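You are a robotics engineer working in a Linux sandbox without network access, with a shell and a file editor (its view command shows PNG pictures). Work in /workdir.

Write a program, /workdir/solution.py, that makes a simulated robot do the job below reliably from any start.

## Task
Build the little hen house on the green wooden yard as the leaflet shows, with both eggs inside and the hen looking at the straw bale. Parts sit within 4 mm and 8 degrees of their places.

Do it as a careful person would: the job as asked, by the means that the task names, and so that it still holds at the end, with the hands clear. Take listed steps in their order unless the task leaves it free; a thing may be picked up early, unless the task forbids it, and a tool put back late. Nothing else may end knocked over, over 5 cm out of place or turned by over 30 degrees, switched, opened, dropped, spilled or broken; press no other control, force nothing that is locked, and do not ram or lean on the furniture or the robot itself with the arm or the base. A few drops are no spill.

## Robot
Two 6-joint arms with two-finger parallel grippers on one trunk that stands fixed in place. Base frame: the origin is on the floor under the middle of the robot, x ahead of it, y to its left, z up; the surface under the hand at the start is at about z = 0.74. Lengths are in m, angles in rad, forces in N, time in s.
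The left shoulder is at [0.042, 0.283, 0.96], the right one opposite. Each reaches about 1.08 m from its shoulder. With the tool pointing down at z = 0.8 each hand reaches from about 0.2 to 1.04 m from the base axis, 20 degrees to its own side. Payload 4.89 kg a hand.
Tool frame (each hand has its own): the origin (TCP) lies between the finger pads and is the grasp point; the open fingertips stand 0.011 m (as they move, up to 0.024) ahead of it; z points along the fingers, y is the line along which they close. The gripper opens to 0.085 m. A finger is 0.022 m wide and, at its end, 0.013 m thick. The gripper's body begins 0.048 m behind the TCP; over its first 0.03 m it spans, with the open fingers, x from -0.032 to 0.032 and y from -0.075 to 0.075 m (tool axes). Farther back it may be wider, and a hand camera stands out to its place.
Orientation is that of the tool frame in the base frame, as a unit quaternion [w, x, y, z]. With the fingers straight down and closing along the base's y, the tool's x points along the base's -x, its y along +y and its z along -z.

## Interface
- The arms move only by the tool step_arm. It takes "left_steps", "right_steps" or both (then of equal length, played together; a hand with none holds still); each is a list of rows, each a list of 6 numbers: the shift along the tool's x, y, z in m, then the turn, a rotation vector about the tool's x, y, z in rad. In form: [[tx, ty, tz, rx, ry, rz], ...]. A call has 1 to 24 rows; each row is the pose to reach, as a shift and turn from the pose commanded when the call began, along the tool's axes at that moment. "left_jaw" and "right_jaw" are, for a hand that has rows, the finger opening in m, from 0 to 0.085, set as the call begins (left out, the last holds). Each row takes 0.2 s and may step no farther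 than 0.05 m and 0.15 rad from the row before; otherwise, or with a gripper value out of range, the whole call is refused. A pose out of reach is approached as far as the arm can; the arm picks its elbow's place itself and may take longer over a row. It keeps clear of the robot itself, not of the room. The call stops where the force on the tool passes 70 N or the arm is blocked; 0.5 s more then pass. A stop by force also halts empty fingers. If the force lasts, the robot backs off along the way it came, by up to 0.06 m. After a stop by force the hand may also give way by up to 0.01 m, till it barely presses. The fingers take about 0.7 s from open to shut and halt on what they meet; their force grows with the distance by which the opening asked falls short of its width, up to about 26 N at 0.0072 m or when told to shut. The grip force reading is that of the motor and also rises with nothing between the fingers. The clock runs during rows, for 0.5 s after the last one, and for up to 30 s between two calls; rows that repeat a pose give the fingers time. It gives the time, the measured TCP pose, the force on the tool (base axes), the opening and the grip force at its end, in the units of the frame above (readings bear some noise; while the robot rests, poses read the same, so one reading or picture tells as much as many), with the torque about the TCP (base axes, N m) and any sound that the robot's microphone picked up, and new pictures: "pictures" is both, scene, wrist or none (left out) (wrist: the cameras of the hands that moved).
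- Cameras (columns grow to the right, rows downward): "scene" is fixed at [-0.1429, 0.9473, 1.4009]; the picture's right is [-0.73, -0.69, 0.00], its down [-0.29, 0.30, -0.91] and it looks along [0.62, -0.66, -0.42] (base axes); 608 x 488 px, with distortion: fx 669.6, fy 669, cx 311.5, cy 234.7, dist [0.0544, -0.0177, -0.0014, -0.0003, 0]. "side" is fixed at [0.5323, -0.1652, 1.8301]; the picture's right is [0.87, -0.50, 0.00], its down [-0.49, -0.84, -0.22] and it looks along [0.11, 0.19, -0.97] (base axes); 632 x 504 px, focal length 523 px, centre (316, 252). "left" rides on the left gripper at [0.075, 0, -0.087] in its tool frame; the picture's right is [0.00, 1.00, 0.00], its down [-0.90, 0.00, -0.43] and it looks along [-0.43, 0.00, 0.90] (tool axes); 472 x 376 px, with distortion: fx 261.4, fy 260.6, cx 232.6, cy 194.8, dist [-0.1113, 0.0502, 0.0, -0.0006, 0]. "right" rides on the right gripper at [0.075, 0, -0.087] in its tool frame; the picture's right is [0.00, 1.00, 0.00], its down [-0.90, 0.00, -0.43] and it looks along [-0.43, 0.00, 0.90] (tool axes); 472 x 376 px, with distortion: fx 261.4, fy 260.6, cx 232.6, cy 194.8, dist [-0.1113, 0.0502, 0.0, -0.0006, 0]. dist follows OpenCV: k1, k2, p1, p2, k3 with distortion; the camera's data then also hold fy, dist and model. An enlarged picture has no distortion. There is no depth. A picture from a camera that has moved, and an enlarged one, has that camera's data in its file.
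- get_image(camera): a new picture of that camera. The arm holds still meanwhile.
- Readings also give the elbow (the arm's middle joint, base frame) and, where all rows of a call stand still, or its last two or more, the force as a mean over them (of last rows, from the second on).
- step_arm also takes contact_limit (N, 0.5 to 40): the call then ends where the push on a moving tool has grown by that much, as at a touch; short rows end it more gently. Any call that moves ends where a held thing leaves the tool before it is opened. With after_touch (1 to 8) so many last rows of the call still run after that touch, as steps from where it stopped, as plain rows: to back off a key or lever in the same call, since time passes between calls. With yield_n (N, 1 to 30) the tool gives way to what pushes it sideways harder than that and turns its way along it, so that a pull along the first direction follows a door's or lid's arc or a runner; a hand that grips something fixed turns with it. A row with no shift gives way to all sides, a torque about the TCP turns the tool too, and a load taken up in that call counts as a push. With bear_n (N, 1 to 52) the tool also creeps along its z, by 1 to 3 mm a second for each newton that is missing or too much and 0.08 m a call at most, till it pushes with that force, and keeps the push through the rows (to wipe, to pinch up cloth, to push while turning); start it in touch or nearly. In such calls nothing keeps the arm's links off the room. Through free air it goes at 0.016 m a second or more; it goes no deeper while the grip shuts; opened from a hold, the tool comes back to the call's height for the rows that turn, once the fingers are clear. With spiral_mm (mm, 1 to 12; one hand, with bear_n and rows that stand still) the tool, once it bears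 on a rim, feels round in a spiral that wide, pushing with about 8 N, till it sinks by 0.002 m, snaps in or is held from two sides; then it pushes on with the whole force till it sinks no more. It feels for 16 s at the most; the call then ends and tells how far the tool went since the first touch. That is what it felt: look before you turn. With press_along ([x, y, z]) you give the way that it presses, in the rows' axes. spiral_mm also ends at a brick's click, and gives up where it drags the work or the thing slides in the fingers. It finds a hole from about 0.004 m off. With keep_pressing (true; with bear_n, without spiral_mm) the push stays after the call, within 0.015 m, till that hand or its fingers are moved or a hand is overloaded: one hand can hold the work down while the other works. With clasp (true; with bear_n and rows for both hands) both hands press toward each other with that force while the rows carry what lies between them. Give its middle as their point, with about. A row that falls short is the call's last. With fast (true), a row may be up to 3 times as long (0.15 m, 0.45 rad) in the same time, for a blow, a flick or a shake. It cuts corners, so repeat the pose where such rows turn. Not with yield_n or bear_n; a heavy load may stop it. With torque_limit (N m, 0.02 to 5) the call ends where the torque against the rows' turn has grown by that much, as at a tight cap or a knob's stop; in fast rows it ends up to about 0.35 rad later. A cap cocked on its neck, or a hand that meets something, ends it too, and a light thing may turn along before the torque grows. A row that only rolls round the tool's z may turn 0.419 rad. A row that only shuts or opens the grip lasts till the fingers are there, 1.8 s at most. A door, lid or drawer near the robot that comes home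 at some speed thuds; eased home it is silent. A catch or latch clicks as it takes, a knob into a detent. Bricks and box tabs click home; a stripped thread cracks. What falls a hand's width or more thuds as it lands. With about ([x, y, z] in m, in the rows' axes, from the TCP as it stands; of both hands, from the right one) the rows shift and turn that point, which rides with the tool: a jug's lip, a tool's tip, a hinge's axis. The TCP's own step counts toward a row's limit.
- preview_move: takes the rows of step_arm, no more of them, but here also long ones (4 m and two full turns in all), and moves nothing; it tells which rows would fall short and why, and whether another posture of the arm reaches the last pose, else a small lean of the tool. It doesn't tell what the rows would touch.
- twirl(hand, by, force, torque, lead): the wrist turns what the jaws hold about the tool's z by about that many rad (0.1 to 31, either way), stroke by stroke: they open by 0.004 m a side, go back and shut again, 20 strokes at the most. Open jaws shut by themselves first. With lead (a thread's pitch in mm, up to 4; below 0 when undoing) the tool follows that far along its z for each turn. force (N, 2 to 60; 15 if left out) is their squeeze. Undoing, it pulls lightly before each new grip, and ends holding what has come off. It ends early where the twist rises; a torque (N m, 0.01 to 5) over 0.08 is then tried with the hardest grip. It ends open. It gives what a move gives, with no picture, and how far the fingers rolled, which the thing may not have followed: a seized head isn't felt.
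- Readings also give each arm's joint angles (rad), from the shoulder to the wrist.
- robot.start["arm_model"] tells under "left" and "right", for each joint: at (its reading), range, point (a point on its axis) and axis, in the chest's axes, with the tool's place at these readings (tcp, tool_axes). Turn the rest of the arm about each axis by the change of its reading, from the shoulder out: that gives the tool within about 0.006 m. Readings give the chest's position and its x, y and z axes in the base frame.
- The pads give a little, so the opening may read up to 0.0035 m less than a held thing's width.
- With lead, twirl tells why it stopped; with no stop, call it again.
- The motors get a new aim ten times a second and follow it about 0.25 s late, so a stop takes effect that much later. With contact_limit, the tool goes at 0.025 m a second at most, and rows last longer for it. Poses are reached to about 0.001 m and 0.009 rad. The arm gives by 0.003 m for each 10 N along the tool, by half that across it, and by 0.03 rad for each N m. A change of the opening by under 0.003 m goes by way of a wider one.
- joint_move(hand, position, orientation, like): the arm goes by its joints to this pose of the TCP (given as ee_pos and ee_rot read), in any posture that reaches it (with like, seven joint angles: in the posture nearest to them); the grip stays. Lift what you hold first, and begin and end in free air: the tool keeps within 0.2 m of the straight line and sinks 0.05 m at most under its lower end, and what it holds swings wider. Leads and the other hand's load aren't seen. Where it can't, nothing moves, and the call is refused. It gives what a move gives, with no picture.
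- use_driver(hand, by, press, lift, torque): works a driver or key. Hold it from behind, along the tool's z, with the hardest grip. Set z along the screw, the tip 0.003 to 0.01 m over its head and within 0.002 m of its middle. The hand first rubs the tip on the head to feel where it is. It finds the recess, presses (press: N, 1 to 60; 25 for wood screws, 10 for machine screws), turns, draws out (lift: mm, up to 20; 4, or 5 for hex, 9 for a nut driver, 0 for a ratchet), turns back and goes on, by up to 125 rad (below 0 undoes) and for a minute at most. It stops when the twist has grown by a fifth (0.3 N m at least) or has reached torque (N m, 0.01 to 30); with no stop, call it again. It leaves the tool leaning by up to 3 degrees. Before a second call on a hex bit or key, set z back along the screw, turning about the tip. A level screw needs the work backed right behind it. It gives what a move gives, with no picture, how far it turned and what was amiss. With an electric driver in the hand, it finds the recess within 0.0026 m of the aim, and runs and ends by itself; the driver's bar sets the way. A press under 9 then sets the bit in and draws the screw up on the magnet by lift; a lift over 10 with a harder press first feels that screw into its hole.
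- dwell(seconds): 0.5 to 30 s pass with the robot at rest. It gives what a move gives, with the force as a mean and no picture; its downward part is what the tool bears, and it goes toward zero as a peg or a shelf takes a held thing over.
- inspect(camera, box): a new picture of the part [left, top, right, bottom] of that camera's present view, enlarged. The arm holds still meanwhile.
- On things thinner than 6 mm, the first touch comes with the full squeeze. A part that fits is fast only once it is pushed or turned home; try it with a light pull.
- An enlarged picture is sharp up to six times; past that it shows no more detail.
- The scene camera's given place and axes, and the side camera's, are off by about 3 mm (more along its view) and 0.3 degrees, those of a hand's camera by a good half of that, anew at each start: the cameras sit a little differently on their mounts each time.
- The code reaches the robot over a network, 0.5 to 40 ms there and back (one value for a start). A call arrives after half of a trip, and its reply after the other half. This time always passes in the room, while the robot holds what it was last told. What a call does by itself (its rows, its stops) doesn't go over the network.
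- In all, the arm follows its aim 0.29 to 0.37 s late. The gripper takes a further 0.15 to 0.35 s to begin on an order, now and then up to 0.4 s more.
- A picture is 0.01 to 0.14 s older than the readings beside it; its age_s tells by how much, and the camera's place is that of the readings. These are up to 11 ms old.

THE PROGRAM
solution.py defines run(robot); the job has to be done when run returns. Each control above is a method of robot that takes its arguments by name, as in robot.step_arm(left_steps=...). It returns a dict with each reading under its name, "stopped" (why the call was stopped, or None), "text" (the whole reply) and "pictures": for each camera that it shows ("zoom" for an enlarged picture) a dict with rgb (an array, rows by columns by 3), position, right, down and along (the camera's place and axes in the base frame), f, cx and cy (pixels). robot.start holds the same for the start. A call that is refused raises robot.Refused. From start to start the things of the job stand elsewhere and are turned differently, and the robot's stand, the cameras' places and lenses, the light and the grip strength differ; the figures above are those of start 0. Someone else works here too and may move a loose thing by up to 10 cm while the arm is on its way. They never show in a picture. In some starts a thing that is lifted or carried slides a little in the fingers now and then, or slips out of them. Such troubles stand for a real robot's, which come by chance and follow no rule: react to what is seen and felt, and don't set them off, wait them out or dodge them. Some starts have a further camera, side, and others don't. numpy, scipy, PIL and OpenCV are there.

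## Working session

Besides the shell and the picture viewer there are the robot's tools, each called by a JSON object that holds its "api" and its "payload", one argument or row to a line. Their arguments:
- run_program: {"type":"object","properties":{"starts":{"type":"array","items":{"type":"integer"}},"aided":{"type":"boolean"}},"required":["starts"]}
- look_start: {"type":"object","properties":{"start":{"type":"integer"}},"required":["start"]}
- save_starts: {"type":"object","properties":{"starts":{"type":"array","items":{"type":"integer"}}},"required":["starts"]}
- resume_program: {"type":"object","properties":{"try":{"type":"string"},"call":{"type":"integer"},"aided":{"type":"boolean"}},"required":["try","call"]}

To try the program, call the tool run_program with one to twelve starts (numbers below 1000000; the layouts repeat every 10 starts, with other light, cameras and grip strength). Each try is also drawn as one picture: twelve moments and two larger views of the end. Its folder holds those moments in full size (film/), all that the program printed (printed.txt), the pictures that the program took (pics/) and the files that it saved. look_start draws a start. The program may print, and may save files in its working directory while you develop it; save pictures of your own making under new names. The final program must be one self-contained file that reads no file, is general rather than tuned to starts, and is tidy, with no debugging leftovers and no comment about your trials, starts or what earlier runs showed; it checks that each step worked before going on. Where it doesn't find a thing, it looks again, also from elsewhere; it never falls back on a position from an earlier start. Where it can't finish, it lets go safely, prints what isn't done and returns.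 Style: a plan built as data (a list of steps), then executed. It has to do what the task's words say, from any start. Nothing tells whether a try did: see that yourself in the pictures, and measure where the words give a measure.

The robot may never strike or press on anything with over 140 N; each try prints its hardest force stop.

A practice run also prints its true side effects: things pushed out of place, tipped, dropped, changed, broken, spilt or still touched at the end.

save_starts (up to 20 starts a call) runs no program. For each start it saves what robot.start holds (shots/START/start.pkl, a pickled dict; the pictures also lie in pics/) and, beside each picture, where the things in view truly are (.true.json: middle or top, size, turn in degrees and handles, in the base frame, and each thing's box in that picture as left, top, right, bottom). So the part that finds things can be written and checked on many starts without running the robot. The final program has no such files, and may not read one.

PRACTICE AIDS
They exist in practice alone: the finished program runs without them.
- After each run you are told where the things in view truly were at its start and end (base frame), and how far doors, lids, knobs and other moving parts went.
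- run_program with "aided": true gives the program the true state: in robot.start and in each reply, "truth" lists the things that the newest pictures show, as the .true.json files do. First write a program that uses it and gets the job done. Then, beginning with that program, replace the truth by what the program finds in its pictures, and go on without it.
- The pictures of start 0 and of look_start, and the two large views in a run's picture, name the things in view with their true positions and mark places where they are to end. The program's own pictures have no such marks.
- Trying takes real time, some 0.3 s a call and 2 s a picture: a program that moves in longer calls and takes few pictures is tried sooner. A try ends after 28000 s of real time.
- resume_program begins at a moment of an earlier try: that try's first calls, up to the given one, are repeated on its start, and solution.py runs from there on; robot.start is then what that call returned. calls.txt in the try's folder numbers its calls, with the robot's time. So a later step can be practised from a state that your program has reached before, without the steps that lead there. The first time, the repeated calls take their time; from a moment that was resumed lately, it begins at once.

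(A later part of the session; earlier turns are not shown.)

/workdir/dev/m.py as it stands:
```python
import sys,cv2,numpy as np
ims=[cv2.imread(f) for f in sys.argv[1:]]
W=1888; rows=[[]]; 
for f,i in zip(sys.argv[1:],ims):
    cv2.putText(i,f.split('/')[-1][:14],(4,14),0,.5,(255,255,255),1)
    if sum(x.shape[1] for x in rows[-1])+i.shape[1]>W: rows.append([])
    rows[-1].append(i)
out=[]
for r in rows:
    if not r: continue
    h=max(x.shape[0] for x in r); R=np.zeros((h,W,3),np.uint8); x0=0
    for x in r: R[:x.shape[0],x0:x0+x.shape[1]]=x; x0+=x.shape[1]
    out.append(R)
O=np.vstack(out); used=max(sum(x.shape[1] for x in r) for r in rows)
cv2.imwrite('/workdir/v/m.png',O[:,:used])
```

```bash
cd /workdir; cat src/70_main.py; cat dev/dv.py dev/ed.py dev/lg.sh
```

```text
# ---------------------------------------------------------------- building

class Builder(Site):
    """Carries out the steps."""

    def __init__(self, robot):
        super().__init__(robot)
        self.sources, self.misses = {}, Counter()

    def meeting_spots(self):
        return apply(self.yard.pose, list(itertools.product((-0.1, 0), (-0.2, 0, 0.2), (0.25,))))

    def fetch(self, step):
        """Gets a part for a step into a hand, and tells which arm has it."""
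        place = Thing(step.part, self.place(step))
        things = sorted((thing for thing in self.loose if thing.shape is step.part),
                        key=lambda thing: angle(thing.pose[:3, 2], Z) // 20 + norm(thing.centre - place.centre))
        if not things:
            raise Trouble(f"the {step.part.name} isn't to be seen")
        for thing in things:
            for pick in best_picks(self.arms, [thing, place], self.scene, 1):
                return self.pick_up(pick)
        for thing in things:
            firsts = [pick for pick in best_picks(self.arms, [thing], self.scene, 8) if pick.grasp.cost < 100]
            if passing := relay(firsts, place, self.meeting_spots(), self.scene):
                return self.pick_up(passing[0])
        for thing in things:
            if options := best_picks(self.arms, [thing], self.scene, 3, grabs):
                self.put_aside(self.pick_up(options[DICE.integers(len(options))], play=0.02))
                raise Trouble(f'the {step.part.name} was hemmed in')
        raise Trouble(f'no hand can get at the {step.part.name}')

    def pick_up(self, pick, play=2.5 * MM):
        """Takes a loose part and lifts it clear."""
        arm, thing = pick.arm, pick.thing
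        self.park(arm.other)
        self.travel(arm, pick.tool @ shift(z=-STANDOFF), pick.grasp.width + SPREAD)
        before = thing.pose
        if measure(thing, [arm.view(thing.corners)], self.scene, slack((2, 2, 0.7), (1.2, 1.2, 3))).share < 0.3:
            self.lose(thing, before)
            raise Trouble(f"the {thing.shape.name} isn't where it was")
        self.loose.remove(thing)
        try:
            self.grip(pick, play)
        except Trouble:
            self.lose(thing)
            raise
        self.sources[arm] = thing.pose
        if arm.slide(shift(z=thing.shape.depth + HOVER) @ arm.aim, pace=0.005, contact_limit=20):
            raise Trouble(f"the {thing.shape.name} didn't come up freely")
        return arm

    def grip(self, pick, play, obstacles=()):
        """Goes in along the fingers and shuts them on a part; where that fails the hand comes back empty."""
        arm, width, name = pick.arm, pick.grasp.width, pick.thing.shape.name
        if not elbow_room(arm, pick.tool, width, 0, self.scene + list(obstacles), ease=0):
            raise Trouble(f'there is no room at the {name}')
        arm.settle(pick.tool @ shift(z=-STANDOFF), 1.2 * MM)
        arm.slide(arm.aim @ shift(z=STANDOFF), pace=0.004, contact_limit=4)
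        if norm(difference(pick.tool, arm.tool)[:3]) < 3 * MM:
            arm.settle(pick.tool, 0.7 * MM)
            arm.set_jaw(0)
            if arm.width > 1.5 * MM and abs(arm.width - width) < play:
                arm.held = Thing(pick.thing.shape, inverse(pick.twin @ pick.grasp.tool))
                return
        self.withdraw(arm, max(width, arm.width) + SPREAD)
        raise Trouble(f'the fingers missed the {name}')

    def withdraw(self, arm, opening):
        """Opens the fingers and backs out along them."""
        arm.held = None
        arm.set_jaw(opening)
        arm.slide(arm.aim @ shift(z=-STANDOFF), pace=0.008, rest=2)

    def gauge(self, arm, supports=(), busy=()):
        """Measures how a part lies in the fingers, with the other hand watching, and how its supports stand."""
        thing, watcher = arm.now.things[1], arm.other
        below = Thing(thing.shape, shift(z=-HOVER) @ thing.pose)
        points = np.vstack([thing.corners, below.corners])
        views = [arm.view(points)]
        if self.watch(watcher, [thing, below], [views[0].eye], [arm.now, *busy]):
            views = [arm.view(points), watcher.view(points)]
        held, swivel = thing.pose, 4 if thing.shape.rounds else 1
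        for size in (1, 3, 6):
            thing.pose = held
            leeway = slack(size * np.array([1.5, 0.5, 1.5]), size * np.array([swivel, 3, swivel]))
            if measure(thing, views, self.scene, leeway, arm.tool[:3, :3]).share > 0.42:
                break
        else:
            self.put_aside(arm)
            raise Trouble(f'the {thing.shape.name} has shifted far in the fingers')
        unknowns = [Unknown(pose(other.centre), slack(0.6, 0.8), [other]) for other in (thing, *supports)]
        unknowns += [Unknown(np.eye(4), slack(0.15, 0.03), views=[view]) for view in views]
        fit([thing, self.yard, *supports], views, self.scene + [thing], unknowns, (1, 0.5))
        arm.held.pose = inverse(arm.tool) @ thing.pose
        if any(likeness(other, views, self.scene + [thing]).refutes for other in (self.yard, *supports)):
            raise Trouble(f'the place for the {thing.shape.name} has moved')
        return norm(thing.corners - apply(held, thing.shape.corners)).max()

    def placing(self, arm, step):
        """The best tool pose that brings the held part into its place; None if there is no room for any."""
        costs = []
        for twin in step.part.twins:
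            tool = self.place(step) @ twin @ inverse(arm.held.pose)
            room = elbow_room(arm, shift(z=2 * MM) @ tool, arm.width, step.part.depth + HOVER, self.scene, ease=0.3)
            if room and angle(tool[:3, 2], -Z) < 92:
                costs.append((min(strain(arm, tool), 90) + CRAMP / room + 0.03 * turn_between(tool, arm.aim), tool))
        return min(costs, key=lambda pair: pair[0], default=(0, None))[1]

    def hand_over(self, giver, step):
        """Passes the held part to the other hand, in a grasp that suits its place."""
        part, grasp = step.part, Grasp(step.part, inverse(giver.held.pose), giver.width, 0)
        first = Pick(0, giver, giver.now.things[1], np.eye(4), grasp)
        passing = relay([first], Thing(part, self.place(step)), self.meeting_spots(), self.scene)
        if passing is None:
            self.put_aside(giver)
            raise Trouble(f"the {part.name} can't be put in as it is held")
        second, taker = passing[1], giver.other
        self.park(taker)
        self.travel(giver, second.thing.pose @ grasp.tool)
        self.gauge(giver)
        second.thing.pose = giver.tool @ giver.held.pose
        self.travel(taker, second.tool @ shift(z=-STANDOFF), second.grasp.width + SPREAD)
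        if measure(second.thing, [arm.view(second.thing.corners) for arm in self.arms], self.scene, slack(1.5, 3)).share < 0.3:
            raise Trouble(f'the {part.name} has shifted in the fingers')
        self.grip(second, 2.5 * MM, giver.now.things[:1])
        self.sources[taker] = self.sources[giver]
        self.withdraw(giver, giver.width + SPREAD)
        self.park(giver)
        return taker

    def insert(self, arm, tool):
        """Feels the held part into its place, where the tool has the given pose; it comes back up if the part won't go in."""
        depth, corners = arm.held.shape.depth, apply(tool, arm.held.corners)
        tip = apply(inverse(tool), np.r_[apply(tool, arm.held.centre)[:2], corners[:, 2].min()])

        def height():
            return apply(arm.tool, tip)[2] - apply(tool, tip)[2]

        def lower(distance, pace, force):
            arm.slide(shift(z=-distance) @ arm.aim, pace, contact_limit=force)
            arm.check_hold()

        ready = shift(z=depth + 2.5 * MM) @ tool
        arm.settle(shift(z=depth + HOVER) @ tool, 1 * MM, tip)
        lower(HOVER - 2.5 * MM, 3 * MM, 3)
        for feel in (False, False, True) if height() < depth + 4 * MM else ():
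            arm.settle(ready, 0.3 * MM, tip)
            lower(6 * MM, 1.2 * MM, 3)
            if feel and height() > depth - 2 * MM:
                arm.follow([arm.aim] * 3, bear_n=5, spiral_mm=2, press_along=(-arm.aim[2, :3]).tolist())
            if height() < depth - 2 * MM:
                for force in (6, 12):
                    lower(max(height() - 4 * MM, 0), 4 * MM, force)
                    lower(min(height(), 6 * MM) + 1.5 * MM, 1.5 * MM, force)
                    if height() < 1.2 * MM:
                        return True
                if height() < min(3 * MM, depth / 3):
                    return True
                break
            arm.slide(shift(z=ready[2, 3] - arm.tool[2, 3]) @ arm.aim)
        arm.slide(shift(z=depth + HOVER - height()) @ arm.aim, pace=0.005, rest=2)
        return False

    def build(self, step):
        """Puts a step's part into its place, lets go and checks it there."""
        arm = next((arm for arm in self.arms if arm.held), None) or self.fetch(step)
        if arm.held.shape is not step.part:
            self.put_aside(arm)
            raise Trouble(f'the {step.name} has to go in first')
        rise = shift(z=step.part.depth + HOVER)
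        for _ in range(7):
            tool = self.placing(arm, step)
            if tool is None:
                arm = self.hand_over(arm, step)
                continue
            if norm(difference(rise @ tool, arm.tool)) > 0.3:
                self.park(arm.other)
            self.travel(arm, rise @ tool)
            busy = [arm.posture(matrix, arm.width + SPREAD, ease=0) for matrix in (tool, tool @ shift(z=-STANDOFF))]
            if self.gauge(arm, [self.built[name] for name in step.on], [posture for posture in busy if posture]) > 4 * MM:
                continue
            tool = self.placing(arm, step)
            if tool is not None and norm(difference(rise @ tool, arm.tool)) < 0.15:
                if self.insert(arm, tool):
                    return self.leave(arm, step)
                self.misses[step] += 1
                if self.misses[step] % 3:
                    raise Trouble(f"the {step.name} didn't go in")
                break
        self.put_aside(arm)
        raise Trouble(f"the {step.name} won't go in")

    def leave(self, arm, step):
        """Lets go of a part in its place and looks whether it sits there."""
        thing = arm.now.things[1]
        self.withdraw(arm, arm.width + SPREAD)
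        self.loose.append(thing)
        seen = measure(thing, [hand.view(thing.corners) for hand in self.arms], self.scene, slack(1, 1.5))
        if seen.share < 0.35 or not self.sits(thing, step):
            seen = measure(thing, self.look_around([thing]), self.scene, slack(2, 4))
        if seen.share < 0.3:
            self.lose(thing)
        elif self.sits(thing, step):
            self.loose.remove(thing)
            self.built[step.name] = thing
            return
        raise Trouble(f"the {step.name} doesn't sit in its place")

    def put_aside(self, arm):
        """Sets the held part down on the nearest open spot, where it will be looked at afresh."""
        thing, things = arm.now.things[1], [other for other in self.scene if other.shape is not GROUND]
        spots = apply(self.yard.pose, [(x * MM, y * MM, BOARD_TOP * MM) for x in range(-110, 130, 20) for y in range(-360, 370, 20)])
        room = np.min([other.shape.distance(apply(inverse(other.pose), spots)) for other in things], axis=0)
        wanted = thing.shape.radius + 0.04
        for spot in spots[np.argsort(10 * np.maximum(wanted - room, 0) + norm(spots - thing.centre))[:60]]:
            lowest = min(other.corners[:, 2].min() for other in arm.now.things)
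            above = shift(*spot - np.r_[thing.centre[:2], lowest - 0.03]) @ arm.aim
            self.park(arm.other)
            if arm.posture(shift(z=-0.03) @ above, arm.width) and way(arm, above, self.scene):
                self.travel(arm, above)
                arm.slide(shift(z=-0.045) @ arm.aim, pace=0.003, contact_limit=3)
                self.lose(arm.now.things[1])
                return self.withdraw(arm, arm.width + 2 * SPREAD)

    def recover(self):
        """After trouble: finds out what the hands still hold, what still stands, and where lost parts lie."""
        for arm in self.arms:
            if arm.held:
                thing = arm.now.things[1]
                arm.set_jaw(0)
                if arm.width < 1.5 * MM:
                    self.lose(thing, self.sources[arm])
                    arm.held = None
            arm.rise(self.scene)
        if self.yard is None:
            self.find_yard()
        else:
            self.follow_yard()
        if self.built:
            self.review(list(self.built.values()))
        self.find_lost()

    def work(self):
        """Goes through the plan; a step whose part has come out of its place is done again."""
        troubles, settled = Counter(), False
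        while max(troubles.values(), default=0) < 12:
            step = next((step for step in PLAN if step.name not in self.built), None)
            try:
                if not settled:
                    self.recover()
                    settled = True
                elif step:
                    self.build(step)
                else:
                    self.review(list(self.built.values()))
                    if len(self.built) == len(PLAN):
                        return
                    raise Trouble('a part has left its place')
            except Trouble as trouble:
                print(f'{step.name if step else "last look"}: {trouble}')
                troubles[step] += 1
                settled = False

    def finish(self):
        """Lets go of whatever is still held, takes the hands away and says what isn't done."""
        for arm in self.arms:
            for action in [self.put_aside] * bool(arm.held) + [self.park]:
                with contextlib.suppress(Trouble):
                    action(arm)
        left = [step.name for step in PLAN if step.name not in self.built]
        print(f'Not done: {", ".join(left)}.' if left else 'The hen house is built.')


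def run(robot):
    cv2.setNumThreads(1)
    builder = Builder(robot)
    builder.work()
    builder.finish()
import pickle,glob,sys,time,os
for _f in sorted(glob.glob('/workdir/src/*.py')): exec(compile(open(_f).read(),_f,'exec'))
np.set_printoptions(precision=2,suppress=True,linewidth=200)
def camera_pose(p): return squared(pose(p['position'], np.c_[p['right'], p['down'], p['along']]))
def quat2R(q): return Rotation.from_quat([q[1],q[2],q[3],q[0]]).as_matrix()
def overlay(view,things,scene=(),scale=1,count=2500):
    im=cv2.resize((np.clip(view.rgb,0,1)*255).astype(np.uint8),None,fx=scale,fy=scale,interpolation=cv2.INTER_CUBIC)
    for t in things:
        pts=outline(t,view,list(scene)+list(things),count)[0]
        for p in ((view.project(pts)+0.5)*scale-0.5): cv2.circle(im,tuple(np.round(p*8).astype(int)),6,(255,0,0) if t.shape.colour not in(ORANGE,PINK) else (0,255,255),-1,cv2.LINE_AA,3)
    return im
def sheet_png(ims,out='/workdir/v/m.png',cols=4):
    w=max(i.shape[1] for i in ims);h=max(i.shape[0] for i in ims);cols=min(cols,len(ims))
    W=np.zeros((h*((len(ims)+cols-1)//cols),w*cols,3),np.uint8)
    for k,i in enumerate(ims): W[k//cols*h:k//cols*h+i.shape[0],k%cols*w:k%cols*w+i.shape[1]]=i
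    cv2.imwrite(out,W[...,::-1])
MOUNTS={'left':MOUNT.copy(),'right':MOUNT.copy()}
def tool_of(p,h): return pose(p['reply'][h+'_ee_pos'],quat2R(p['reply'][h+'_ee_rot']))
def load(f,h=None):
    p=pickle.load(open(f if f.endswith('pkl') else f+'.pkl','rb')); h=h or p['side']; hands=[]
    if h+'_ee_pos' in p['reply']:
        tool=pose(p['reply'][h+'_ee_pos'],camera_pose(p)[:3,:3]@MOUNT[:3,:3].T)
        hands=[hand_at(tool_of(p,s),p['reply'][s+'_width']) for s in('left','right')]
    else: tool=camera_pose(p)@inverse(shift(0,0,-0.0015*(h=='right'))@MOUNT)
    v=View(p,tool@MOUNTS[h],h,hands); v.p=p; v.tool=tool; return v
def rectify(v,frame,xr,zr,s=0.1,grid=10):
    X_,Z_=np.meshgrid(np.arange(*xr,s),np.arange(zr[1],zr[0],-s))
    px=v.project(apply(frame,np.dstack([X_,0*X_,Z_])*MM))
    im=(np.clip(v.sample(v.rgb,px),0,1)*255).astype(np.uint8)
    for x in range(int(np.ceil(xr[0]/grid))*grid,xr[1],grid):
        u=int((x-xr[0])/s); im[::3,u]=(0,255,255); cv2.putText(im,str(x),(u+2,10),0,.4,(0,0,255))
    for z in range(int(np.ceil((zr[0]+1)/grid))*grid,zr[1],grid):
        u=int((zr[1]-z)/s); im[u,::3]=(0,255,255); cv2.putText(im,str(z),(0,u-2),0,.4,(0,0,255))
    return im
def dataset(n):
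    """views of a survey run, with calibrated mounts"""
    D=glob.glob(f'/workdir/runs/01[01]_start{n}')[0]+'/'
    truth=pickle.load(open(D+'truth.pkl','rb')); truth=truth['things'] if isinstance(truth,dict) else truth
    H,m=pickle.load(open(D+'cal.pkl','rb')); MOUNTS.update(m)
    names=[os.path.basename(f)[:-4] for f in sorted(glob.glob(D+'*.pkl')) if 'truth' not in f and 'cal.' not in f]
    return H,{k:load(D+k) for k in names},truth
NAMES={'grooved post':(POST,0),'plain wall':(PLAIN_WALL,0),'window wall':(WINDOW_WALL,0),'doorway wall':(DOOR_WALL,0),'ceiling frame':(FRAME,90),'roof gable':(GABLE,0),'hen house roof':(ROOF,90),'nesting block':(NEST,90),'wooden egg':(EGG,0)}
def truth_things(H,tr):
    out=[Thing(YARD,H),Thing(TRAY,H@shift(-.081,-.336,-.0255)),Thing(WALL_RACK,H@shift(.083,-.280,-.0255)),Thing(POST_RACK,H@shift(-.0025,.177,-.0255)),
         Thing(HEN,H@shift(-.117,-.370,-.0215)@turn(Z,-90))]
    for t in tr:
        if t['name'] in NAMES: s,y=NAMES[t['name']]; out.append(Thing(s,shift(*t['centre'])@turn(Z,t['yaw']+y)@shift(*-s.centre)))
    return out
def nm(s): return getattr(s,'name',None) or [k for k,v in globals().items() if v is s][0]
def scene_of(n):
    H,l=pickle.load(open('/workdir/dev/scenes.pkl','rb'))[n]
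    return H,[Thing(globals()[k],p) for k,p in l]
def fake_body():
    class R: start=pickle.load(open('/workdir/shots/0/start.pkl','rb'))
    return Body(R)
def tell(t): return 'lean %2.0f>%4.0f cam %4.0f'%(angle(t[:3,2],-Z),heading(t[:3,2]),heading(t[:3,0]))
def load_ov(f):
    d=pickle.load(open(f,'rb')); vs=[]
    for v in d['views']:
        o=View.__new__(View); o.rgb=cv2.imdecode(v['png'],1).astype(np.float32)/255; o.pose=v['pose']; o.f=v['f']; o.middle=v['middle']; o.camera=v['camera']
        o.size=np.array(o.rgb.shape[1::-1]); o.hands=[hand_at(p,w*MM) for w,p in v['hands']]; vs.append(o)
    mk=lambda l:[Thing(globals()[k],p) for k,p in l if k]
    return mk(d['things']),mk(d['scene']),vs
def restore(folder,call):
    class R: start=pickle.load(open(folder+'/start.pkl','rb'))
    b=Builder(R); s=pickle.load(open(folder+'/state_%04d.pkl'%call,'rb')); mk=lambda k: Thing(globals()[k[0]],k[1])
    b.fixed,b.loose,b.built=[mk(k) for k in s['fixed']],[mk(k) for k in s['loose']],{n:mk(k) for n,k in s['built'].items()}; b.yard=b.fixed[0]
    for a,(aim,jaw,mount,gains,held,src) in zip(b.arms,s['arms']):
        a.jaw,a.mount,a.gains,a.held=jaw,mount,gains,mk(held) if held else None; put(a,aim,jaw)
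    return b
def put(a,tool,w):
    r=a.body.reply=dict(a.body.reply); a.aim=tool; r[a.side+'_ee_pos']=tool[:3,3]; r[a.side+'_ee_rot']=np.roll(Rotation.from_matrix(tool[:3,:3]).as_quat(),1); r[a.side+'_width']=w
def rel(b,m):
    m=inverse(b.yard.pose)@m; return '%s tilt %.1f yaw %.1f'%((m[:3,3]/MM).round(1),angle(m[:3,2],Z),heading(m[:3,0]))
def sub(f,a,b,n=1):
    f=F(f); s=open(f).read(); assert s.count(a)>=1,(f,a); assert n==0 or s.count(a)==1,('many',f,a); open(f,'w').write(s.replace(a,b))
def F(f):
    import glob
    return f if '/' in f else glob.glob(f'/workdir/src/{f}*')[0]
def redef(f,name,new):
    """replace a def/class (any indent) by name"""
    import re
    f=F(f); L=open(f).read().split('\n')
    i=next(k for k,l in enumerate(L) if re.match(r'\s*(def|class) %s\b'%name,l)); ind=len(L[i])-len(L[i].lstrip())
    j=i+1
    while j<len(L) and (not L[j].strip() or len(L[j])-len(L[j].lstrip())>ind): j+=1
    while not L[j-1].strip(): j-=1
    L[i:j]=new.strip('\n').split('\n') if new.strip() else []
    open(f,'w').write('\n'.join(L))
#!/bin/bash
# dev/lg.sh run_start from-pattern [n]
grep -v "^.\{10\} *like\|  fit \[" runs/$1/log.txt | sed "s/{'contact_limit': \([0-9]*\)}/cl\1/; s/  */ /g; s/ov\///" | awk -v p="$2" -v n="${3:-60}" '$0~p&&!s{s=1} s&&c++<n' | cut -c1-${W:-175}
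```

```bash
cd /workdir; ls runs | tail -8; for s in 44 46 48 50; do echo "=== $s"; cat runs/013_start$s/printed.txt | uniq -c | head -30; done; dev/lg.sh 013_start44 "find_yard" 75
```

```text
012_start40
012_start45
013_start41
013_start42
013_start44
013_start46
013_start48
013_start50
=== 44
      1 back wall: the back wall didn't go in
      3 right wall: the window wall isn't to be seen
      1 back wall: the plain wall was hemmed in
      9 right wall: the window wall isn't to be seen
      1 Not done: right wall, front wall, ceiling frame, back gable, front gable, roof, straw bale, hen, weather vane.
=== 46
      1 left wall: the fingers missed the window wall
      1 straw bale: the straw bale didn't go in
      1 weather vane: the fingers missed the weather vane
     12 nest: the nest isn't to be seen
      1 Not done: nest, left egg, right egg, front right post, front wall, roof, weather vane.
=== 48
      5 right wall: the fingers missed the window wall
      1 weather vane: the right hand has no free way
      1 nest: the nest has to go in first
      8 nest: the nest isn't to be seen
      2 nest: the yard isn't to be seen
      1 nest: the left hand has no free way
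      1 Not done: nest, left egg, right egg, back left post, back right post, back wall, left wall, roof, weather vane.
=== 50
      1 front left post: the front left post didn't go in
      1 straw bale: the straw bale won't go in
      1 straw bale: the left arm was stopped on its way
      1 hen: the hen didn't go in
      1 roof: the roof has to go in first
      1 weather vane: the weather vane was hemmed in
      1 The hen house is built.
 0/ 1 find_yard 
 11/ 5 rated [('YARD', 2015, 0.66), ('YARD', -1849, 0.06), ('YARD', -1996, 0.04), ('YARD', -2035, 0.03)] [724. 27. 774.6] tilt 0.0 yaw 0.1 001_r_YARD
 55/ 8 find_lost 
 55/ 8 survey 
 107/ 12 rated [('LEAF', 2211, 0.67), ('LEAF', 727, 0.45), ('LEAF', 643, 0.44), ('LEAF', 139, 0.37)] [262.7 -78.3 -28.5] tilt 0.0 yaw 0.8 003_r_LEAFLET
 107/ 16 rated [('POST', 2128, 0.77), ('POST', 1566, 0.6), ('POST', 1140, 0.7), ('POST', 47, 0.35)] [ -2. 176.8 -25.7] tilt 0.0 yaw -0.1 004_r_POST_RACK
 107/ 20 rated [('WALL', -11, 0.35), ('WALL', -634, 0.22), ('WALL', -752, 0.2), ('WALL', -857, 0.21)] [ 82.2 -280.1 -24.3] tilt 0.0 yaw 0.0 005_r_WALL_RACK
 107/ 23 rated [('TRAY', 842, 0.62), ('TRAY', -1, 0.32), ('TRAY', -49, 0.33), ('TRAY', -72, 0.32)] [ -81.1 -335.9 -25.7] tilt 0.0 yaw -0.0 006_r_TRAY
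 145/ 26 measure POST_RACK share 0.78 w 1208 moved [-0.22 0.11 0.69] [-0. 0. 0.09] [ -2.3 176.9 -25. ] tilt 0.0 yaw -0.0 007_POST_RACK
 145/ 26 rated [('post', 623, 0.67)] [-114.8 177.4 -21.5] tilt 0.2 yaw 0.2 
 145/ 26 rated [('post', 579, 0.77)] [-39.8 177.2 -21.7] tilt 0.1 yaw 0.1 
 145/ 27 rated [('post', 771, 0.73)] [ 34.9 176.7 -21.7] tilt 0.1 yaw 0.2 
 145/ 27 rated [('post', 674, 0.75)] [110.1 176.8 -21.7] tilt 0.1 yaw -0.0 
 145/ 27 rated [('post', 608, 0.66)] [-114.8 177.4 -21.6] tilt 0.2 yaw 0.2 
 145/ 27 rated [('post', 589, 0.77)] [-39.8 177.1 -21.8] tilt 0.1 yaw 0.2 
 145/ 27 rated [('post', 774, 0.73)] [ 34.9 176.8 -21.7] tilt 0.1 yaw 0.2 
 145/ 28 rated [('post', 676, 0.75)] [110.1 176.7 -21.7] tilt 0.1 yaw -0.1 
 171/ 31 measure WALL_RACK share 0.41 w 191 moved [ 0.26 -0.03 -0.72] [-0. -0. -0.04] [ 82.4 -280.2 -25.1] tilt 0.0 yaw -0.0 008_WALL_RACK
 171/ 32 rated [('wind', 365, 0.6), ('plai', 108, 0.44), ('gabl', -638, 0.0), ('door', -730, 0.07)] [ 82.8 -390.3 -22. ] tilt 2.1 yaw 0.1 
 171/ 32 rated [('plai', 324, 0.67), ('door', 208, 0.45), ('wind', -179, 0.23), ('gabl', -515, 0.0)] [ 83. -346.7 -22. ] tilt 2.1 yaw 0.0 
 171/ 33 rated [('plai', 136, 0.49), ('wind', -139, 0.24), ('gabl', -381, 0.0), ('door', -498, 0.09)] [ 80.9 -303.2 -22.1] tilt 1.7 yaw 0.0 
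 171/ 34 rated [('plai', 242, 0.6), ('wind', -307, 0.09), ('gabl', -364, 0.0), ('door', -504, 0.05)] [ 82.6 -258.8 -21.9] tilt 1.9 yaw 0.0 
 171/ 35 rated [('gabl', -192, 0.2), ('plai', -312, 0.02), ('wind', -442, 0.02), ('door', -691, 0.01)] [ 82.6 -214.4 -7.7] tilt 0.3 yaw 0.0 
 171/ 36 rated [('gabl', 324, 0.56), ('plai', -354, 0.0), ('wind', -554, 0.0), ('door', -809, 0.0)] [ 82.6 -170.3 -7.8] tilt 0.2 yaw -0.0 
 171/ 36 rated [('wind', 476, 0.71), ('plai', 95, 0.44), ('door', -407, 0.13), ('gabl', -443, 0.0)] [ 82.8 -390.2 -22.1] tilt 2.2 yaw 0.1 
 171/ 37 rated [('door', 483, 0.62), ('plai', 364, 0.74), ('wind', -70, 0.29), ('gabl', -330, 0.0)] [ 82.6 -346.1 -21.8] tilt 2.5 yaw 0.0 
 171/ 38 rated [('plai', 158, 0.53), ('wind', 130, 0.47), ('gabl', -249, 0.0), ('door', -283, 0.15)] [ 81.6 -303.2 -22. ] tilt 1.6 yaw 0.0 
 171/ 39 rated [('plai', 258, 0.62), ('wind', -321, 0.07), ('gabl', -365, 0.0), ('door', -498, 0.06)] [ 82.5 -258.7 -21.8] tilt 1.9 yaw 0.0 
 171/ 39 rated [('gabl', -98, 0.27), ('plai', -313, 0.02), ('wind', -435, 0.02), ('door', -690, 0.01)] [ 82.6 -214.4 -7.7] tilt 0.3 yaw 0.0 
 171/ 40 rated [('gabl', 304, 0.55), ('plai', -354, 0.0), ('wind', -551, 0.0), ('door', -810, 0.0)] [ 82.7 -170.4 -7.9] tilt 0.1 yaw -0.0 
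 196/ 43 measure TRAY share 0.71 w 825 moved [-0.28 0.11 0.63] [ 0. -0. 0.08] [ -81.4 -335.8 -25.1] tilt 0.0 yaw 0.0 009_TRAY
 196/ 45 rated [('hen', 142, 0.46), ('egg', -80, 0.02), ('hen', -194, 0.16), ('weat', -261, 0.0), ('weat', -272, 0.0)] [-117.3 -369.7 -20.7] tilt 0.6 yaw -90.0 
 196/ 46 rated [('egg', 74, 0.66), ('weat', -234, 0.0), ('weat', -235, 0.0), ('weat', -278, 0.0), ('weat', -279, 0.0)] [-117.6 -289.9 -14.5] tilt 0.3 yaw 0.0 
 196/ 47 rated [('egg', -64, 0.07), ('weat', -277, 0.0), ('weat', -278, 0.0), ('weat', -279, 0.0), ('weat', -281, 0.0)] [ -45. -383.5 -13.3] tilt 0.1 yaw 0.1 
 196/ 49 rated [('egg', 93, 0.73), ('weat', -259, 0.0), ('weat', -276, 0.0), ('weat', -285, 0.0), ('weat', -286, 0.0)] [ -45.5 -289.9 -14.4] tilt 0.3 yaw 0.1 
 196/ 50 rated [('hen', 145, 0.47), ('egg', -81, 0.02), ('hen', -206, 0.14), ('weat', -263, 0.0), ('weat', -270, 0.0)] [-117.4 -369.6 -20.7] tilt 0.6 yaw -90.2 
 196/ 52 rated [('egg', 73, 0.66), ('weat', -236, 0.0), ('weat', -247, 0.0), ('weat', -279, 0.0), ('weat', -279, 0.0)] [-117.5 -289.9 -14.4] tilt 0.4 yaw -0.0 
 196/ 53 rated [('egg', -66, 0.07), ('weat', -277, 0.0), ('weat', -277, 0.0), ('weat', -279, 0.0), ('weat', -281, 0.0)] [ -45.4 -383. -13.1] tilt 0.1 yaw 0.0 
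 196/ 54 rated [('egg', 96, 0.73), ('weat', -261, 0.0), ('weat', -273, 0.0), ('weat', -283, 0.0), ('weat', -286, 0.0)] [ -45.5 -289.9 -14.4] tilt 0.3 yaw 0.1 
 196/ 54 find roof
 196/ 64 rated [('roof', 2281, 0.73), ('roof', 0, 0.0), ('roof', 0, 0.0), ('roof', 0, 0.0), ('roof', 0, 0.0)] [116.8 378.7 29.7] tilt 2.5 yaw -173.8 010_r_roof
 241/ 69 rated [('roof', 1098, 0.65), ('roof', -999, 0.02)] [116.8 378.9 29.5] tilt 2.6 yaw 6.2 011_r_roof
 241/ 69 rated [('roof', 1123, 0.66)] [116.8 378.9 29.8] tilt 2.7 yaw -173.8 012_r_roof
 241/ 69 find -> True
 241/ 69 find gable
 241/ 77 rated [('gabl', -115, 0.13), ('gabl', -174, 0.07), ('gabl', -219, 0.06), ('gabl', -228, 0.05), ('gabl', -234, 0.08)] [ 141.8 -367.9 -22.5] tilt 101.0 yaw -24.4 013_r_
 272/ 81 rated [('gabl', 314, 0.6)] [ 82.9 -214.2 -7.2] tilt 0.2 yaw -179.9 014_r_gable
 272/ 81 rated [('gabl', 177, 0.49)] [ 82.9 -214.2 -7.3] tilt 0.3 yaw -179.9 015_r_gable
 272/ 81 find -> True
 272/ 81 find window wall
 272/ 85 rated [('wind', 0, 0.0), ('wind', 0, 0.0), ('wind', 0, 0.0), ('wind', 0, 0.0), ('wind', 0, 0.0)] [310.1 34.7 -12.5] tilt 81.9 yaw 39.4 016_r_window_wall
 272/ 85 find -> False
 272/ 85 find nest
 272/ 91 rated [('nest', 910, 0.7), ('nest', 910, 0.7), ('nest', 466, 0.68), ('nest', 18, 0.42), ('nest', -172, 0.25)] [ -48.9 -175.5 -26.3] tilt 2.6 yaw -136.4 017_r_nest
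 301/ 99 rated [('nest', 451, 0.65), ('nest', 286, 0.69), ('nest', 269, 0.65), ('nest', -192, 0.07), ('nest', -211, 0.05)] [ -49.5 -175.9 -26. ] tilt 0.7 yaw -136.0 018_r_nest
 301/ 100 rated [('nest', 451, 0.64), ('nest', 449, 0.65), ('nest', 269, 0.68), ('nest', -318, 0.08)] [ -49.4 -175.8 -25.9] tilt 0.3 yaw -136.1 019_r_nest
 301/ 100 find -> True
 301/ 100 find weather vane
 301/ 108 rated [('weat', -94, 0.28), ('weat', -115, 0.03), ('weat', -116, 0.04), ('weat', -120, 0.18), ('weat', -121, 0.26)] [ 183.1 -396. -25. ] tilt 67.7 yaw -150.7 020_r_w
 335/ 112 rated [('weat', 290, 0.71)] [ 183.5 -395.7 -24.8] tilt 68.6 yaw -150.5 021_r_weather_vane
 335/ 112 rated [('weat', 289, 0.71), ('weat', 72, 0.43)] [ 183.5 -395.7 -24.8] tilt 68.6 yaw -150.5 022_r_weather_vane
 335/ 112 find -> True
 335/ 112 find straw bale
 335/ 119 rated [('stra', 144, 0.57), ('stra', 140, 0.56), ('stra', 33, 0.37), ('stra', 32, 0.38), ('stra', 22, 0.35)] [-151.5 -202.3 2.7] tilt 178.3 yaw 136.3 023_r_straw_bal
 360/ 123 rated [('stra', 107, 0.52)] [-151.4 -201.9 2.8] tilt 178.8 yaw 136.5 024_r_straw_bale
 360/ 125 rated [('stra', 103, 0.51), ('stra', 99, 0.5), ('stra', 46, 0.44), ('stra', 34, 0.41), ('stra', -29, 0.31)] [-151.4 -201.9 2.8] tilt 178.7 yaw 136.5 025_r_straw_bale
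 360/ 125 find -> True
 360/ 125 find ceiling frame
 360/ 129 rated [('ceil', 3737, 0.78), ('ceil', 1488, 0.53), ('ceil', 1232, 0.49), ('ceil', -73, 0.34)] [-57.3 314.1 -25.2] tilt 0.3 yaw -4.5 026_r_ceiling_frame
 394/ 134 rated [('ceil', 1608, 0.71), ('ceil', 297, 0.41), ('ceil', 262, 0.41), ('ceil', -690, 0.17)] [-57.5 314. -25.5] tilt 0.1 yaw -4.6 027_r_ceiling_frame
 394/ 136 rated [('ceil', 1630, 0.72), ('ceil', 280, 0.41), ('ceil', 272, 0.41), ('ceil', -572, 0.21)] [-57.5 314. -25.5] tilt 0.1 yaw -4.7 028_r_ceiling_frame
 394/ 136 find -> True
 394/ 136 survey -> [('LEAFLET', '[262.7 -78.3 -28.5] tilt 0.0 yaw 0.8'), ('POST_RACK', '[ -2.3 176.9 -25. ] tilt 0.0 yaw -0.0'), ('WALL_RACK', '[ 82.4 -280.2 -25.1] tilt 0.0 
 394/ 136 build ======== nest call 119
 394/ 141 pick_up right cost 69(22) w 68 tip [ 0. 0. 10.] lean 1>-138 cam -136
```

```bash
cd /workdir; for s in 41 42 44 46 48 50; do tail -1 runs/013_start$s/log.txt; done; tail -1 runs/012_start40/log.txt; tail -1 runs/012_start45/log.txt; dev/lg.sh 013_start46 "======== left wall" 32; echo; dev/lg.sh 013_start48 "======== right wall" 50
```

```text
1940/ 450 yard [774.94  74.98 773.74] real 2812 calls 829
5526/2075 yard [674.77 124.96 773.69] real 8850 calls 1753
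2363/1066 yard [724.86  25.13 773.68] real 4005 calls 995
5220/1445 yard [674.95  74.37 774.25] real 7919 calls 1873
5720/1681 yard [724.77 -75.05 488.18] real 8862 calls 1947
2732/ 624 yard [724.9   24.56 773.63] real 4145 calls 1084
 675/ 157 yard [724.96  25.14 773.74] real 1032 calls 305
1231/ 325 yard [825.19 -24.97 774.27] real 1893 calls 488
 934/ 189 build ======== left wall call 432
 934/ 192 pick_up right cost 63(13) w 4 tip [ 0. 0. 34.] lean 3>85 cam -180
 947/ 192 measure window wall share 0.60 w 70 moved [ 0.19 -0.78 -0.31] [2.28 0.5 0.08] [ 83.1 -300.8 -22.3] tilt 4.8 yaw 0.1 060_window_wall
 953/ 192 move r cl4 tool [ 83.2 -306.8 54.3] tilt 175.6 yaw -179.6 F [-0.4, -0.1, 0.3] w 10.8 CONTACT
 957/ 192 TROUBLE the fingers missed the window wall
 957/ 192 TROUBLE the fingers missed the window wall
 957/ 192 recover 
 957/ 192 follow_yard 
 980/ 197 review 
 999/ 201 measure nest share 0.56 w 124 moved [ 0.47 0.3 -0.21] [ 0.54 -0.6 -0.15] [ 0.4 0.1 -6.1] tilt 0.9 yaw 0.2 062_nest
 999/ 201 measure egg share 0.47 w 35 moved [ 0.6 -0. 0.21] [ 0.24 -0.91 0.22] [-0. 16.2 6.5] tilt 0.8 yaw 0.6 063_egg
 999/ 201 measure egg share 0.64 w 56 moved [-0.33 -0.17 0.1 ] [ 0.18 -0.15 -0.07] [ 1.5 -16.7 6.6] tilt 1.1 yaw 1.2 064_egg
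 999/ 202 measure post share 0.70 w 606 moved [-0.26 0.07 0.48] [ 0.22 0.18 -0.21] [ 49.6 59.9 -17.7] tilt 0.0 yaw -0.0 065_post
 999/ 202 measure post share 0.75 w 656 moved [-0.29 0.02 0.09] [0.43 0.17 0.24] [ 49.8 -59.7 -17.6] tilt 0.1 yaw 0.2 066_post
 999/ 203 measure post share 0.72 w 749 moved [-0.56 0.26 0.72] [0.19 0.02 0.34] [-50.1 60.7 -17.9] tilt 0.1 yaw 0.4 067_post
 999/ 203 measure post share 0.68 w 630 moved [0. 0.11 0.43] [-0.13 -0.36 -0.55] [-49.9 -59.9 -17.8] tilt 0.1 yaw 0.3 068_post
 999/ 204 measure plain wall share 0.65 w 265 moved [ 0.4 -0.13 -0.86] [ 0.22 -0.35 0.05] [51.2 -0.2 -0.3] tilt 0.5 yaw 90.3 069_plain_wall
 999/ 204 find_lost 
1034/ 208 find window wall
1034/ 211 rated [('wind', 575, 0.71), ('wind', 100, 0.41), ('wind', 9, 0.34), ('wind', 0, 0.0)] [ 83. -300.8 -22. ] tilt 5.0 yaw -179.9 070_r_window_wall
1034/ 212 rated [('wind', 583, 0.71)] [ 82.7 -300.8 -21.9] tilt 5.1 yaw 0.1 071_r_window_wall
1058/ 219 rated [('wind', 592, 0.78), ('wind', 588, 0.78), ('wind', -68, 0.26), ('wind', -108, 0.27), ('wind', -203, 0.15)] [ 83.1 -300.8 -22. ] tilt 4.9 yaw -0.0 072_r_window
1058/ 221 rated [('wind', 591, 0.78), ('wind', 588, 0.78), ('wind', 143, 0.46), ('wind', 0, 0.0), ('wind', -41, 0.25)] [ 83.1 -300.8 -22. ] tilt 4.9 yaw -180.0 073_r_window_wa
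1058/ 221 find -> True
1058/ 221 build ======== left wall call 471
1058/ 221 pick_up right cost 64(15) w 4 tip [ 0. 0. 42.] lean 5>89 cam 180
1072/ 222 measure window wall share 0.80 w 118 moved [-0.1 -0.22 0. ] [-0.29 -0. 0.06] [ 83. -301.2 -22. ] tilt 4.7 yaw 0.1 074_window_wall
1086/ 222 move r cl20 tip [ 82. -300.4 77.2] tilt 4.8 yaw 0.3 F [-0.4, -0.3, -0.7] w 3.9 
1086/ 222 pick_up -> width 3.9
1097/ 224 measure window wall share 0.65 w 169 moved [-1.36 -0.51 -0.93] [0.45 0.01 0.02] [ 1.8 57.3 104.4] tilt 0.1 yaw -0.3 075_window_wall
1097/ 225 insert lean 1>103 cam -180
1101/ 225 move r cl3 tip [ 0.6 60.5 84.2] tilt 0.2 yaw -0.5 F [-1.2, 1.0, -0.3] w 3.9 

 916/ 188 build ======== right wall call 407
 916/ 188 pick_up right cost 59(13) w 4 tip [ 0. 0. 34.] lean 2>91 cam 180
 926/ 188 measure window wall share 0.80 w 118 moved [-0.08 -0.02 0.27] [ 0.3 0.05 -0.06] [ 83.3 -389.7 -21.7] tilt 2.6 yaw -0.0 064_window_wall
 932/ 188 move r cl4 tool [ 82.8 -391.6 49.8] tilt 177.4 yaw -180.0 F [0.4, -0.2, 0.7] w 10.8 CONTACT
 936/ 188 TROUBLE the fingers missed the window wall
 936/ 188 TROUBLE the fingers missed the window wall
 936/ 188 recover 
 936/ 188 follow_yard 
 958/ 193 review 
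 974/ 197 measure nest share 0.50 w 114 moved [-0.19 -0.09 -0.23] [-0.47 -0.4 0.11] [-0.3 -0.4 -6.2] tilt 0.8 yaw -0.2 066_nest
 974/ 197 measure egg share 0.41 w 20 moved [-0.69 -0.56 -0.08] [ 0.91 -0.33 0.13] [-0.2 16. 6.3] tilt 0.8 yaw 0.6 067_egg
 974/ 197 measure egg share 0.44 w 30 moved [-0.2 -0.11 0.34] [ 0.44 -0.02 0.25] [ -0.2 -17.3 6.2] tilt 0.9 yaw 0.7 068_egg
 974/ 198 measure post share 0.60 w 247 moved [-0.18 0. 0.29] [-0.06 0. 0.37] [ 49.9 60.1 -18. ] tilt 0.1 yaw 0.2 069_post
 974/ 198 measure post share 0.63 w 356 moved [ 0.25 -0.31 -0.02] [-0.3 -0.2 -0.48] [ 50.4 -60.6 -18. ] tilt 0.4 yaw -0.7 070_post
 974/ 199 measure post share 0.65 w 451 moved [ 0.05 -0.08 0.32] [-0.11 -0.2 0.81] [-49.8 60.3 -17.9] tilt 0.0 yaw 0.7 071_post
 974/ 199 measure post share 0.57 w 422 moved [ 0.1 -0.09 -0.57] [ 0.04 -0.09 0.15] [-50.2 -60.1 -17.9] tilt 0.2 yaw 0.2 072_post
 974/ 200 measure plain wall share 0.50 w 119 moved [ 0.07 -0.46 -0.02] [-0.2 -0.61 -0.27] [51.1 0.3 -0.4] tilt 0.7 yaw 89.7 073_plain_wall
 974/ 200 measure window wall share 0.80 w 464 moved [0.15 0.08 0.16] [ 0.28 -0.08 0.08] [ 0.9 60.7 0. ] tilt 0.2 yaw -0.0 074_window_wall
 974/ 200 find_lost 
1002/ 203 find window wall
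1002/ 206 rated [('wind', 650, 0.72), ('wind', -254, 0.2)] [ 83.5 -389.5 -22.4] tilt 2.6 yaw -179.9 075_r_window_wall
1002/ 206 rated [('wind', 641, 0.72)] [ 83.5 -389.5 -22.4] tilt 2.6 yaw 0.1 076_r_window_wall
1020/ 215 rated [('wind', 630, 0.81), ('wind', 627, 0.81), ('wind', 134, 0.45), ('wind', -23, 0.33), ('wind', -88, 0.19)] [ 83.8 -389.5 -22. ] tilt 2.7 yaw -179.9 077_r_window
1020/ 216 rated [('wind', 628, 0.81), ('wind', 627, 0.8), ('wind', -111, 0.26)] [ 83.8 -389.5 -22. ] tilt 2.7 yaw 0.1 078_r_window_wall
1020/ 216 find -> True
1020/ 216 build ======== right wall call 444
1020/ 216 pick_up right cost 59(13) w 4 tip [ 0. 0. 34.] lean 3>91 cam -180
1031/ 216 measure window wall share 0.81 w 120 moved [-0.05 0.14 0.03] [-0.16 0.71 -0.05] [ 83.2 -389.5 -22. ] tilt 2.6 yaw -179.9 079_window_wall
1036/ 216 move r cl4 tool [ 84.4 -392.1 49.7] tilt 177.6 yaw -179.9 F [-0.5, 0.1, 0.9] w 10.8 CONTACT
1040/ 216 TROUBLE the fingers missed the window wall
1040/ 216 TROUBLE the fingers missed the window wall
1040/ 216 recover 
1040/ 216 follow_yard 
1061/ 222 review 
1086/ 225 measure nest share 0.53 w 153 moved [-0.23 -0.12 0.22] [0.27 0.6 0.32] [-0.6 -0.5 -6. ] tilt 0.1 yaw 0.2 081_nest
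1086/ 225 measure egg share 0.45 w 32 moved [-0.71 -0.56 0.14] [0.74 0.18 0.19] [-0.3 16. 6.5] tilt 0.3 yaw 0.6 082_egg
1086/ 226 measure egg share 0.37 w 14 moved [-0.14 -0.07 0.66] [ 0.59 0.08 -0.15] [ -0.1 -17.2 6.5] tilt 0.9 yaw 0.3 083_egg
1086/ 226 measure post share 0.53 w 155 moved [-0.22 -0.04 0.23] [0.04 0.14 0.42] [ 49.5 60.1 -17.8] tilt 0.2 yaw 0.6 084_post
1086/ 227 measure post share 0.67 w 470 moved [-0.27 0.26 0.3 ] [0.35 0.14 0.26] [ 50. -60. -17.7] tilt 0.1 yaw -0.5 085_post
1086/ 227 measure post share 0.65 w 468 moved [ 0.05 -0.16 0.36] [-0.05 -0.16 -0.74] [-49.6 60.1 -17.5] tilt 0.2 yaw -0.0 086_post
1086/ 228 measure post share 0.61 w 525 moved [0.07 0.06 0.24] [-0. -0.15 0.07] [-50. -60. -17.7] tilt 0.1 yaw 0.3 087_post
1086/ 228 measure plain wall share 0.64 w 207 moved [-0.29 -0.07 0.45] [ 0.1 -0.17 0.05] [51. 0.3 0. ] tilt 0.9 yaw 89.8 088_plain_wall
1086/ 229 measure window wall share 0.67 w 264 moved [-0. 0.58 -0.2 ] [0.91 0.12 0.14] [ 0.8 61.9 -0.2] tilt 0.8 yaw 0.1 089_window_wall
1086/ 229 find_lost 
1117/ 232 find window wall
1117/ 234 rated [('wind', 778, 0.74), ('wind', 11, 0.35)] [ 83.8 -389.9 -21.8] tilt 2.2 yaw 0.1 090_r_window_wall
1117/ 234 rated [('wind', 786, 0.75)] [ 83.9 -389.9 -21.8] tilt 2.2 yaw -179.9 091_r_window_wall
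1134/ 239 rated [('wind', 593, 0.8), ('wind', 44, 0.38)] [ 83.8 -389.7 -22.2] tilt 2.6 yaw -179.8 092_r_window_wall
1134/ 240 rated [('wind', 596, 0.8), ('wind', 593, 0.8), ('wind', -107, 0.26)] [ 83.8 -389.7 -22.2] tilt 2.6 yaw 0.2 093_r_window_wall
1134/ 240 find -> True
```

View /workdir/runs/013_start44/ov/008_WALL_RACK.jpg

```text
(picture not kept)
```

```bash
cd /workdir; grep -n "pick_up right.*w 4 \|pick_up left.*w 4 \|cl4\|'contact_limit': 4" runs/013_start4[1468]/log.txt runs/013_start50/log.txt | sed 's/  */ /g; s/runs.013_start//' | cut -c1-170; python3 dev/m.py runs/013_start48/ov/064_*.jpg runs/013_start48/ov/079_*.jpg runs/013_start46/ov/060_*.jpg; grep -n "" runs/013_start48/calls.txt | sed -n 408,418p | cut -c1-250
```

```text
41/log.txt:185: 779/ 186 pick_up right cost 80(17) w 4 tip [ 0. 0. 39.] lean 15>7 cam 179
41/log.txt:224:1016/ 267 pick_up right cost 72(34) w 4 tip [-7. 0. 14.] lean 37>-63 cam -170
41/log.txt:246:1132/ 278 pick_up right cost 79(16) w 4 tip [ 1. 0. 39.] lean 15>8 cam 179
41/log.txt:263:1192/ 282 pick_up right cost 64(13) w 4 tip [ 0. 0. 34.] lean 2>93 cam 180
41/log.txt:280:1246/ 288 pick_up right cost 74(23) w 4 tip [ 0. 0. 56.] lean 2>90 cam 180
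41/log.txt:308:1370/ 315 pick_up right cost 74(23) w 4 tip [ 0. 0. 56.] lean 4>90 cam 180
41/log.txt:344:1479/ 329 pick_up right cost 79(15) w 4 tip [ 7. 0. 14.] lean 15>-1 cam 180
41/log.txt:360:1527/ 333 pick_up right cost 67(12) w 4 tip [-0. 0. 5.] lean 8>-91 cam 180
41/log.txt:362:1540/ 333 move r {'contact_limit': 4} tool [ 84.7 -204.9 64.8] tilt 172.4 yaw 179.7 F [0.2, -0.5, 1.0] w 10.8 CONTACT
41/log.txt:391:1642/ 366 pick_up right cost 63(12) w 4 tip [-0. 0. 5.] lean 0>157 cam 180
44/log.txt:188: 792/ 172 pick_up right cost 65(14) w 4 tip [ 0. 0. 34.] lean 2>92 cam -180
44/log.txt:233: 942/ 196 pick_up right cost 62(13) w 4 tip [ 0. 0. 34.] lean 2>89 cam -180
44/log.txt:315:1285/ 870 pick_up left cost 54(29) w 4 tip [14. 0. 69.] lean 0>104 cam 90
44/log.txt:348:1512/ 910 pick_up right cost 65(14) w 4 tip [ 0. 0. 34.] lean 2>87 cam -180
46/log.txt:186: 864/ 186 pick_up right cost 64(14) w 4 tip [ 0. 0. 34.] lean 2>87 cam 180
46/log.txt:205: 934/ 192 pick_up right cost 63(13) w 4 tip [ 0. 0. 34.] lean 3>85 cam -180
46/log.txt:207: 953/ 192 move r {'contact_limit': 4} tool [ 83.2 -306.8 54.3] tilt 175.6 yaw -179.6 F [-0.4, -0.1, 0.3] w 10.8 CONTACT
46/log.txt:231:1058/ 221 pick_up right cost 64(15) w 4 tip [ 0. 0. 42.] lean 5>89 cam 180
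46/log.txt:248:1117/ 226 pick_up right cost 59(13) w 4 tip [ 0. 0. 34.] lean 2>88 cam -180
46/log.txt:267:1181/ 232 pick_up right cost 68(23) w 4 tip [ 0. 0. 56.] lean 2>86 cam 180
46/log.txt:305:1299/ 247 pick_up right cost 63(12) w 4 tip [-0. 0. 5.] lean 0>-78 cam 180
46/log.txt:321:1352/ 251 pick_up right cost 58(12) w 4 tip [-0. 0. 5.] lean 0>-61 cam -180
46/log.txt:428:1788/ 382 move r {'contact_limit': 4} tool [ -73.5 -225.2 22.2] tilt 174.9 yaw -138.7 F [0.6, 0.4, -0.7] w 24.8 CONTACT
48/log.txt:183: 793/ 178 pick_up right cost 63(14) w 4 tip [ 0. 0. 34.] lean 2>92 cam 180
48/log.txt:200: 857/ 184 pick_up right cost 62(13) w 4 tip [ 0. 0. 34.] lean 3>89 cam 180
48/log.txt:217: 916/ 188 pick_up right cost 59(13) w 4 tip [ 0. 0. 34.] lean 2>91 cam 180
48/log.txt:219: 932/ 188 move r {'contact_limit': 4} tool [ 82.8 -391.6 49.8] tilt 177.4 yaw -180.0 F [0.4, -0.2, 0.7] w 10.8 CONTACT
48/log.txt:244:1020/ 216 pick_up right cost 59(13) w 4 tip [ 0. 0. 34.] lean 3>91 cam -180
48/log.txt:246:1036/ 216 move r {'contact_limit': 4} tool [ 84.4 -392.1 49.7] tilt 177.6 yaw -179.9 F [-0.5, 0.1, 0.9] w 10.8 CONTACT
48/log.txt:271:1134/ 240 pick_up right cost 59(13) w 4 tip [ 0. 0. 34.] lean 3>88 cam -180
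48/log.txt:273:1148/ 240 move r {'contact_limit': 4} tool [ 84.3 -392.2 49.6] tilt 177.5 yaw -179.6 F [-0.9, 0.8, 2.2] w 10.2 CONTACT
48/log.txt:298:1241/ 264 pick_up right cost 59(13) w 4 tip [ 0. 0. 34.] lean 3>89 cam 180
48/log.txt:300:1257/ 264 move r {'contact_limit': 4} tool [ 83.4 -392.6 49.6] tilt 177.4 yaw 180.0 F [0.9, 0.4, 1.5] w 11.6 CONTACT
48/log.txt:325:1352/ 290 pick_up right cost 59(13) w 4 tip [ 0. 0. 34.] lean 3>89 cam -180
48/log.txt:327:1369/ 291 move r {'contact_limit': 4} tool [ 83. -392.6 49.3] tilt 177.2 yaw -179.8 F [-0.2, -0.6, 0.3] w 11.3 CONTACT
48/log.txt:352:1462/ 316 pick_up right cost 59(13) w 4 tip [ 0. 0. 34.] lean 3>89 cam -180
48/log.txt:369:1523/ 322 pick_up right cost 68(23) w 4 tip [ 0. 0. 50.] lean 2>91 cam 180
48/log.txt:405:1636/ 337 pick_up right cost 62(12) w 4 tip [-0. 0. 5.] lean 0>-100 cam 180
48/log.txt:421:1691/ 341 pick_up right cost 57(12) w 4 tip [-0. 0. 5.] lean 0>166 cam 180
50/log.txt:196: 809/ 176 pick_up right cost 65(14) w 4 tip [ 0. 0. 34.] lean 2>89 cam -180
50/log.txt:213: 869/ 182 pick_up right cost 64(13) w 4 tip [ 0. 0. 34.] lean 2>88 cam -180
50/log.txt:230: 929/ 186 pick_up right cost 60(13) w 4 tip [ 0. 0. 34.] lean 2>92 cam -180
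50/log.txt:247: 987/ 192 pick_up right cost 70(23) w 4 tip [ 0. 0. 56.] lean 2>90 cam -180
50/log.txt:283:1089/ 206 pick_up right cost 64(12) w 4 tip [-0. 0. 5.] lean 0>-106 cam -180
50/log.txt:299:1136/ 209 pick_up right cost 59(12) w 4 tip [-0. 0. 5.] lean 0>-90 cam -180
50/log.txt:531:2252/ 512 pick_up right cost 52(26) w 4 tip [ 0. 50. -32.] lean 12>-86 cam -176
408:408 921.5 s step_arm
409:409 926.1 s step_arm
410:410 926.1 s inspect
411:411 927.4 s step_arm
412:412 928.4 s step_arm
413:413 932.0 s step_arm
414:414 933.5 s step_arm
415:415 936.1 s step_arm
416:416 943.1 s step_arm
417:417 943.1 s inspect
418:418 950.0 s step_arm
```

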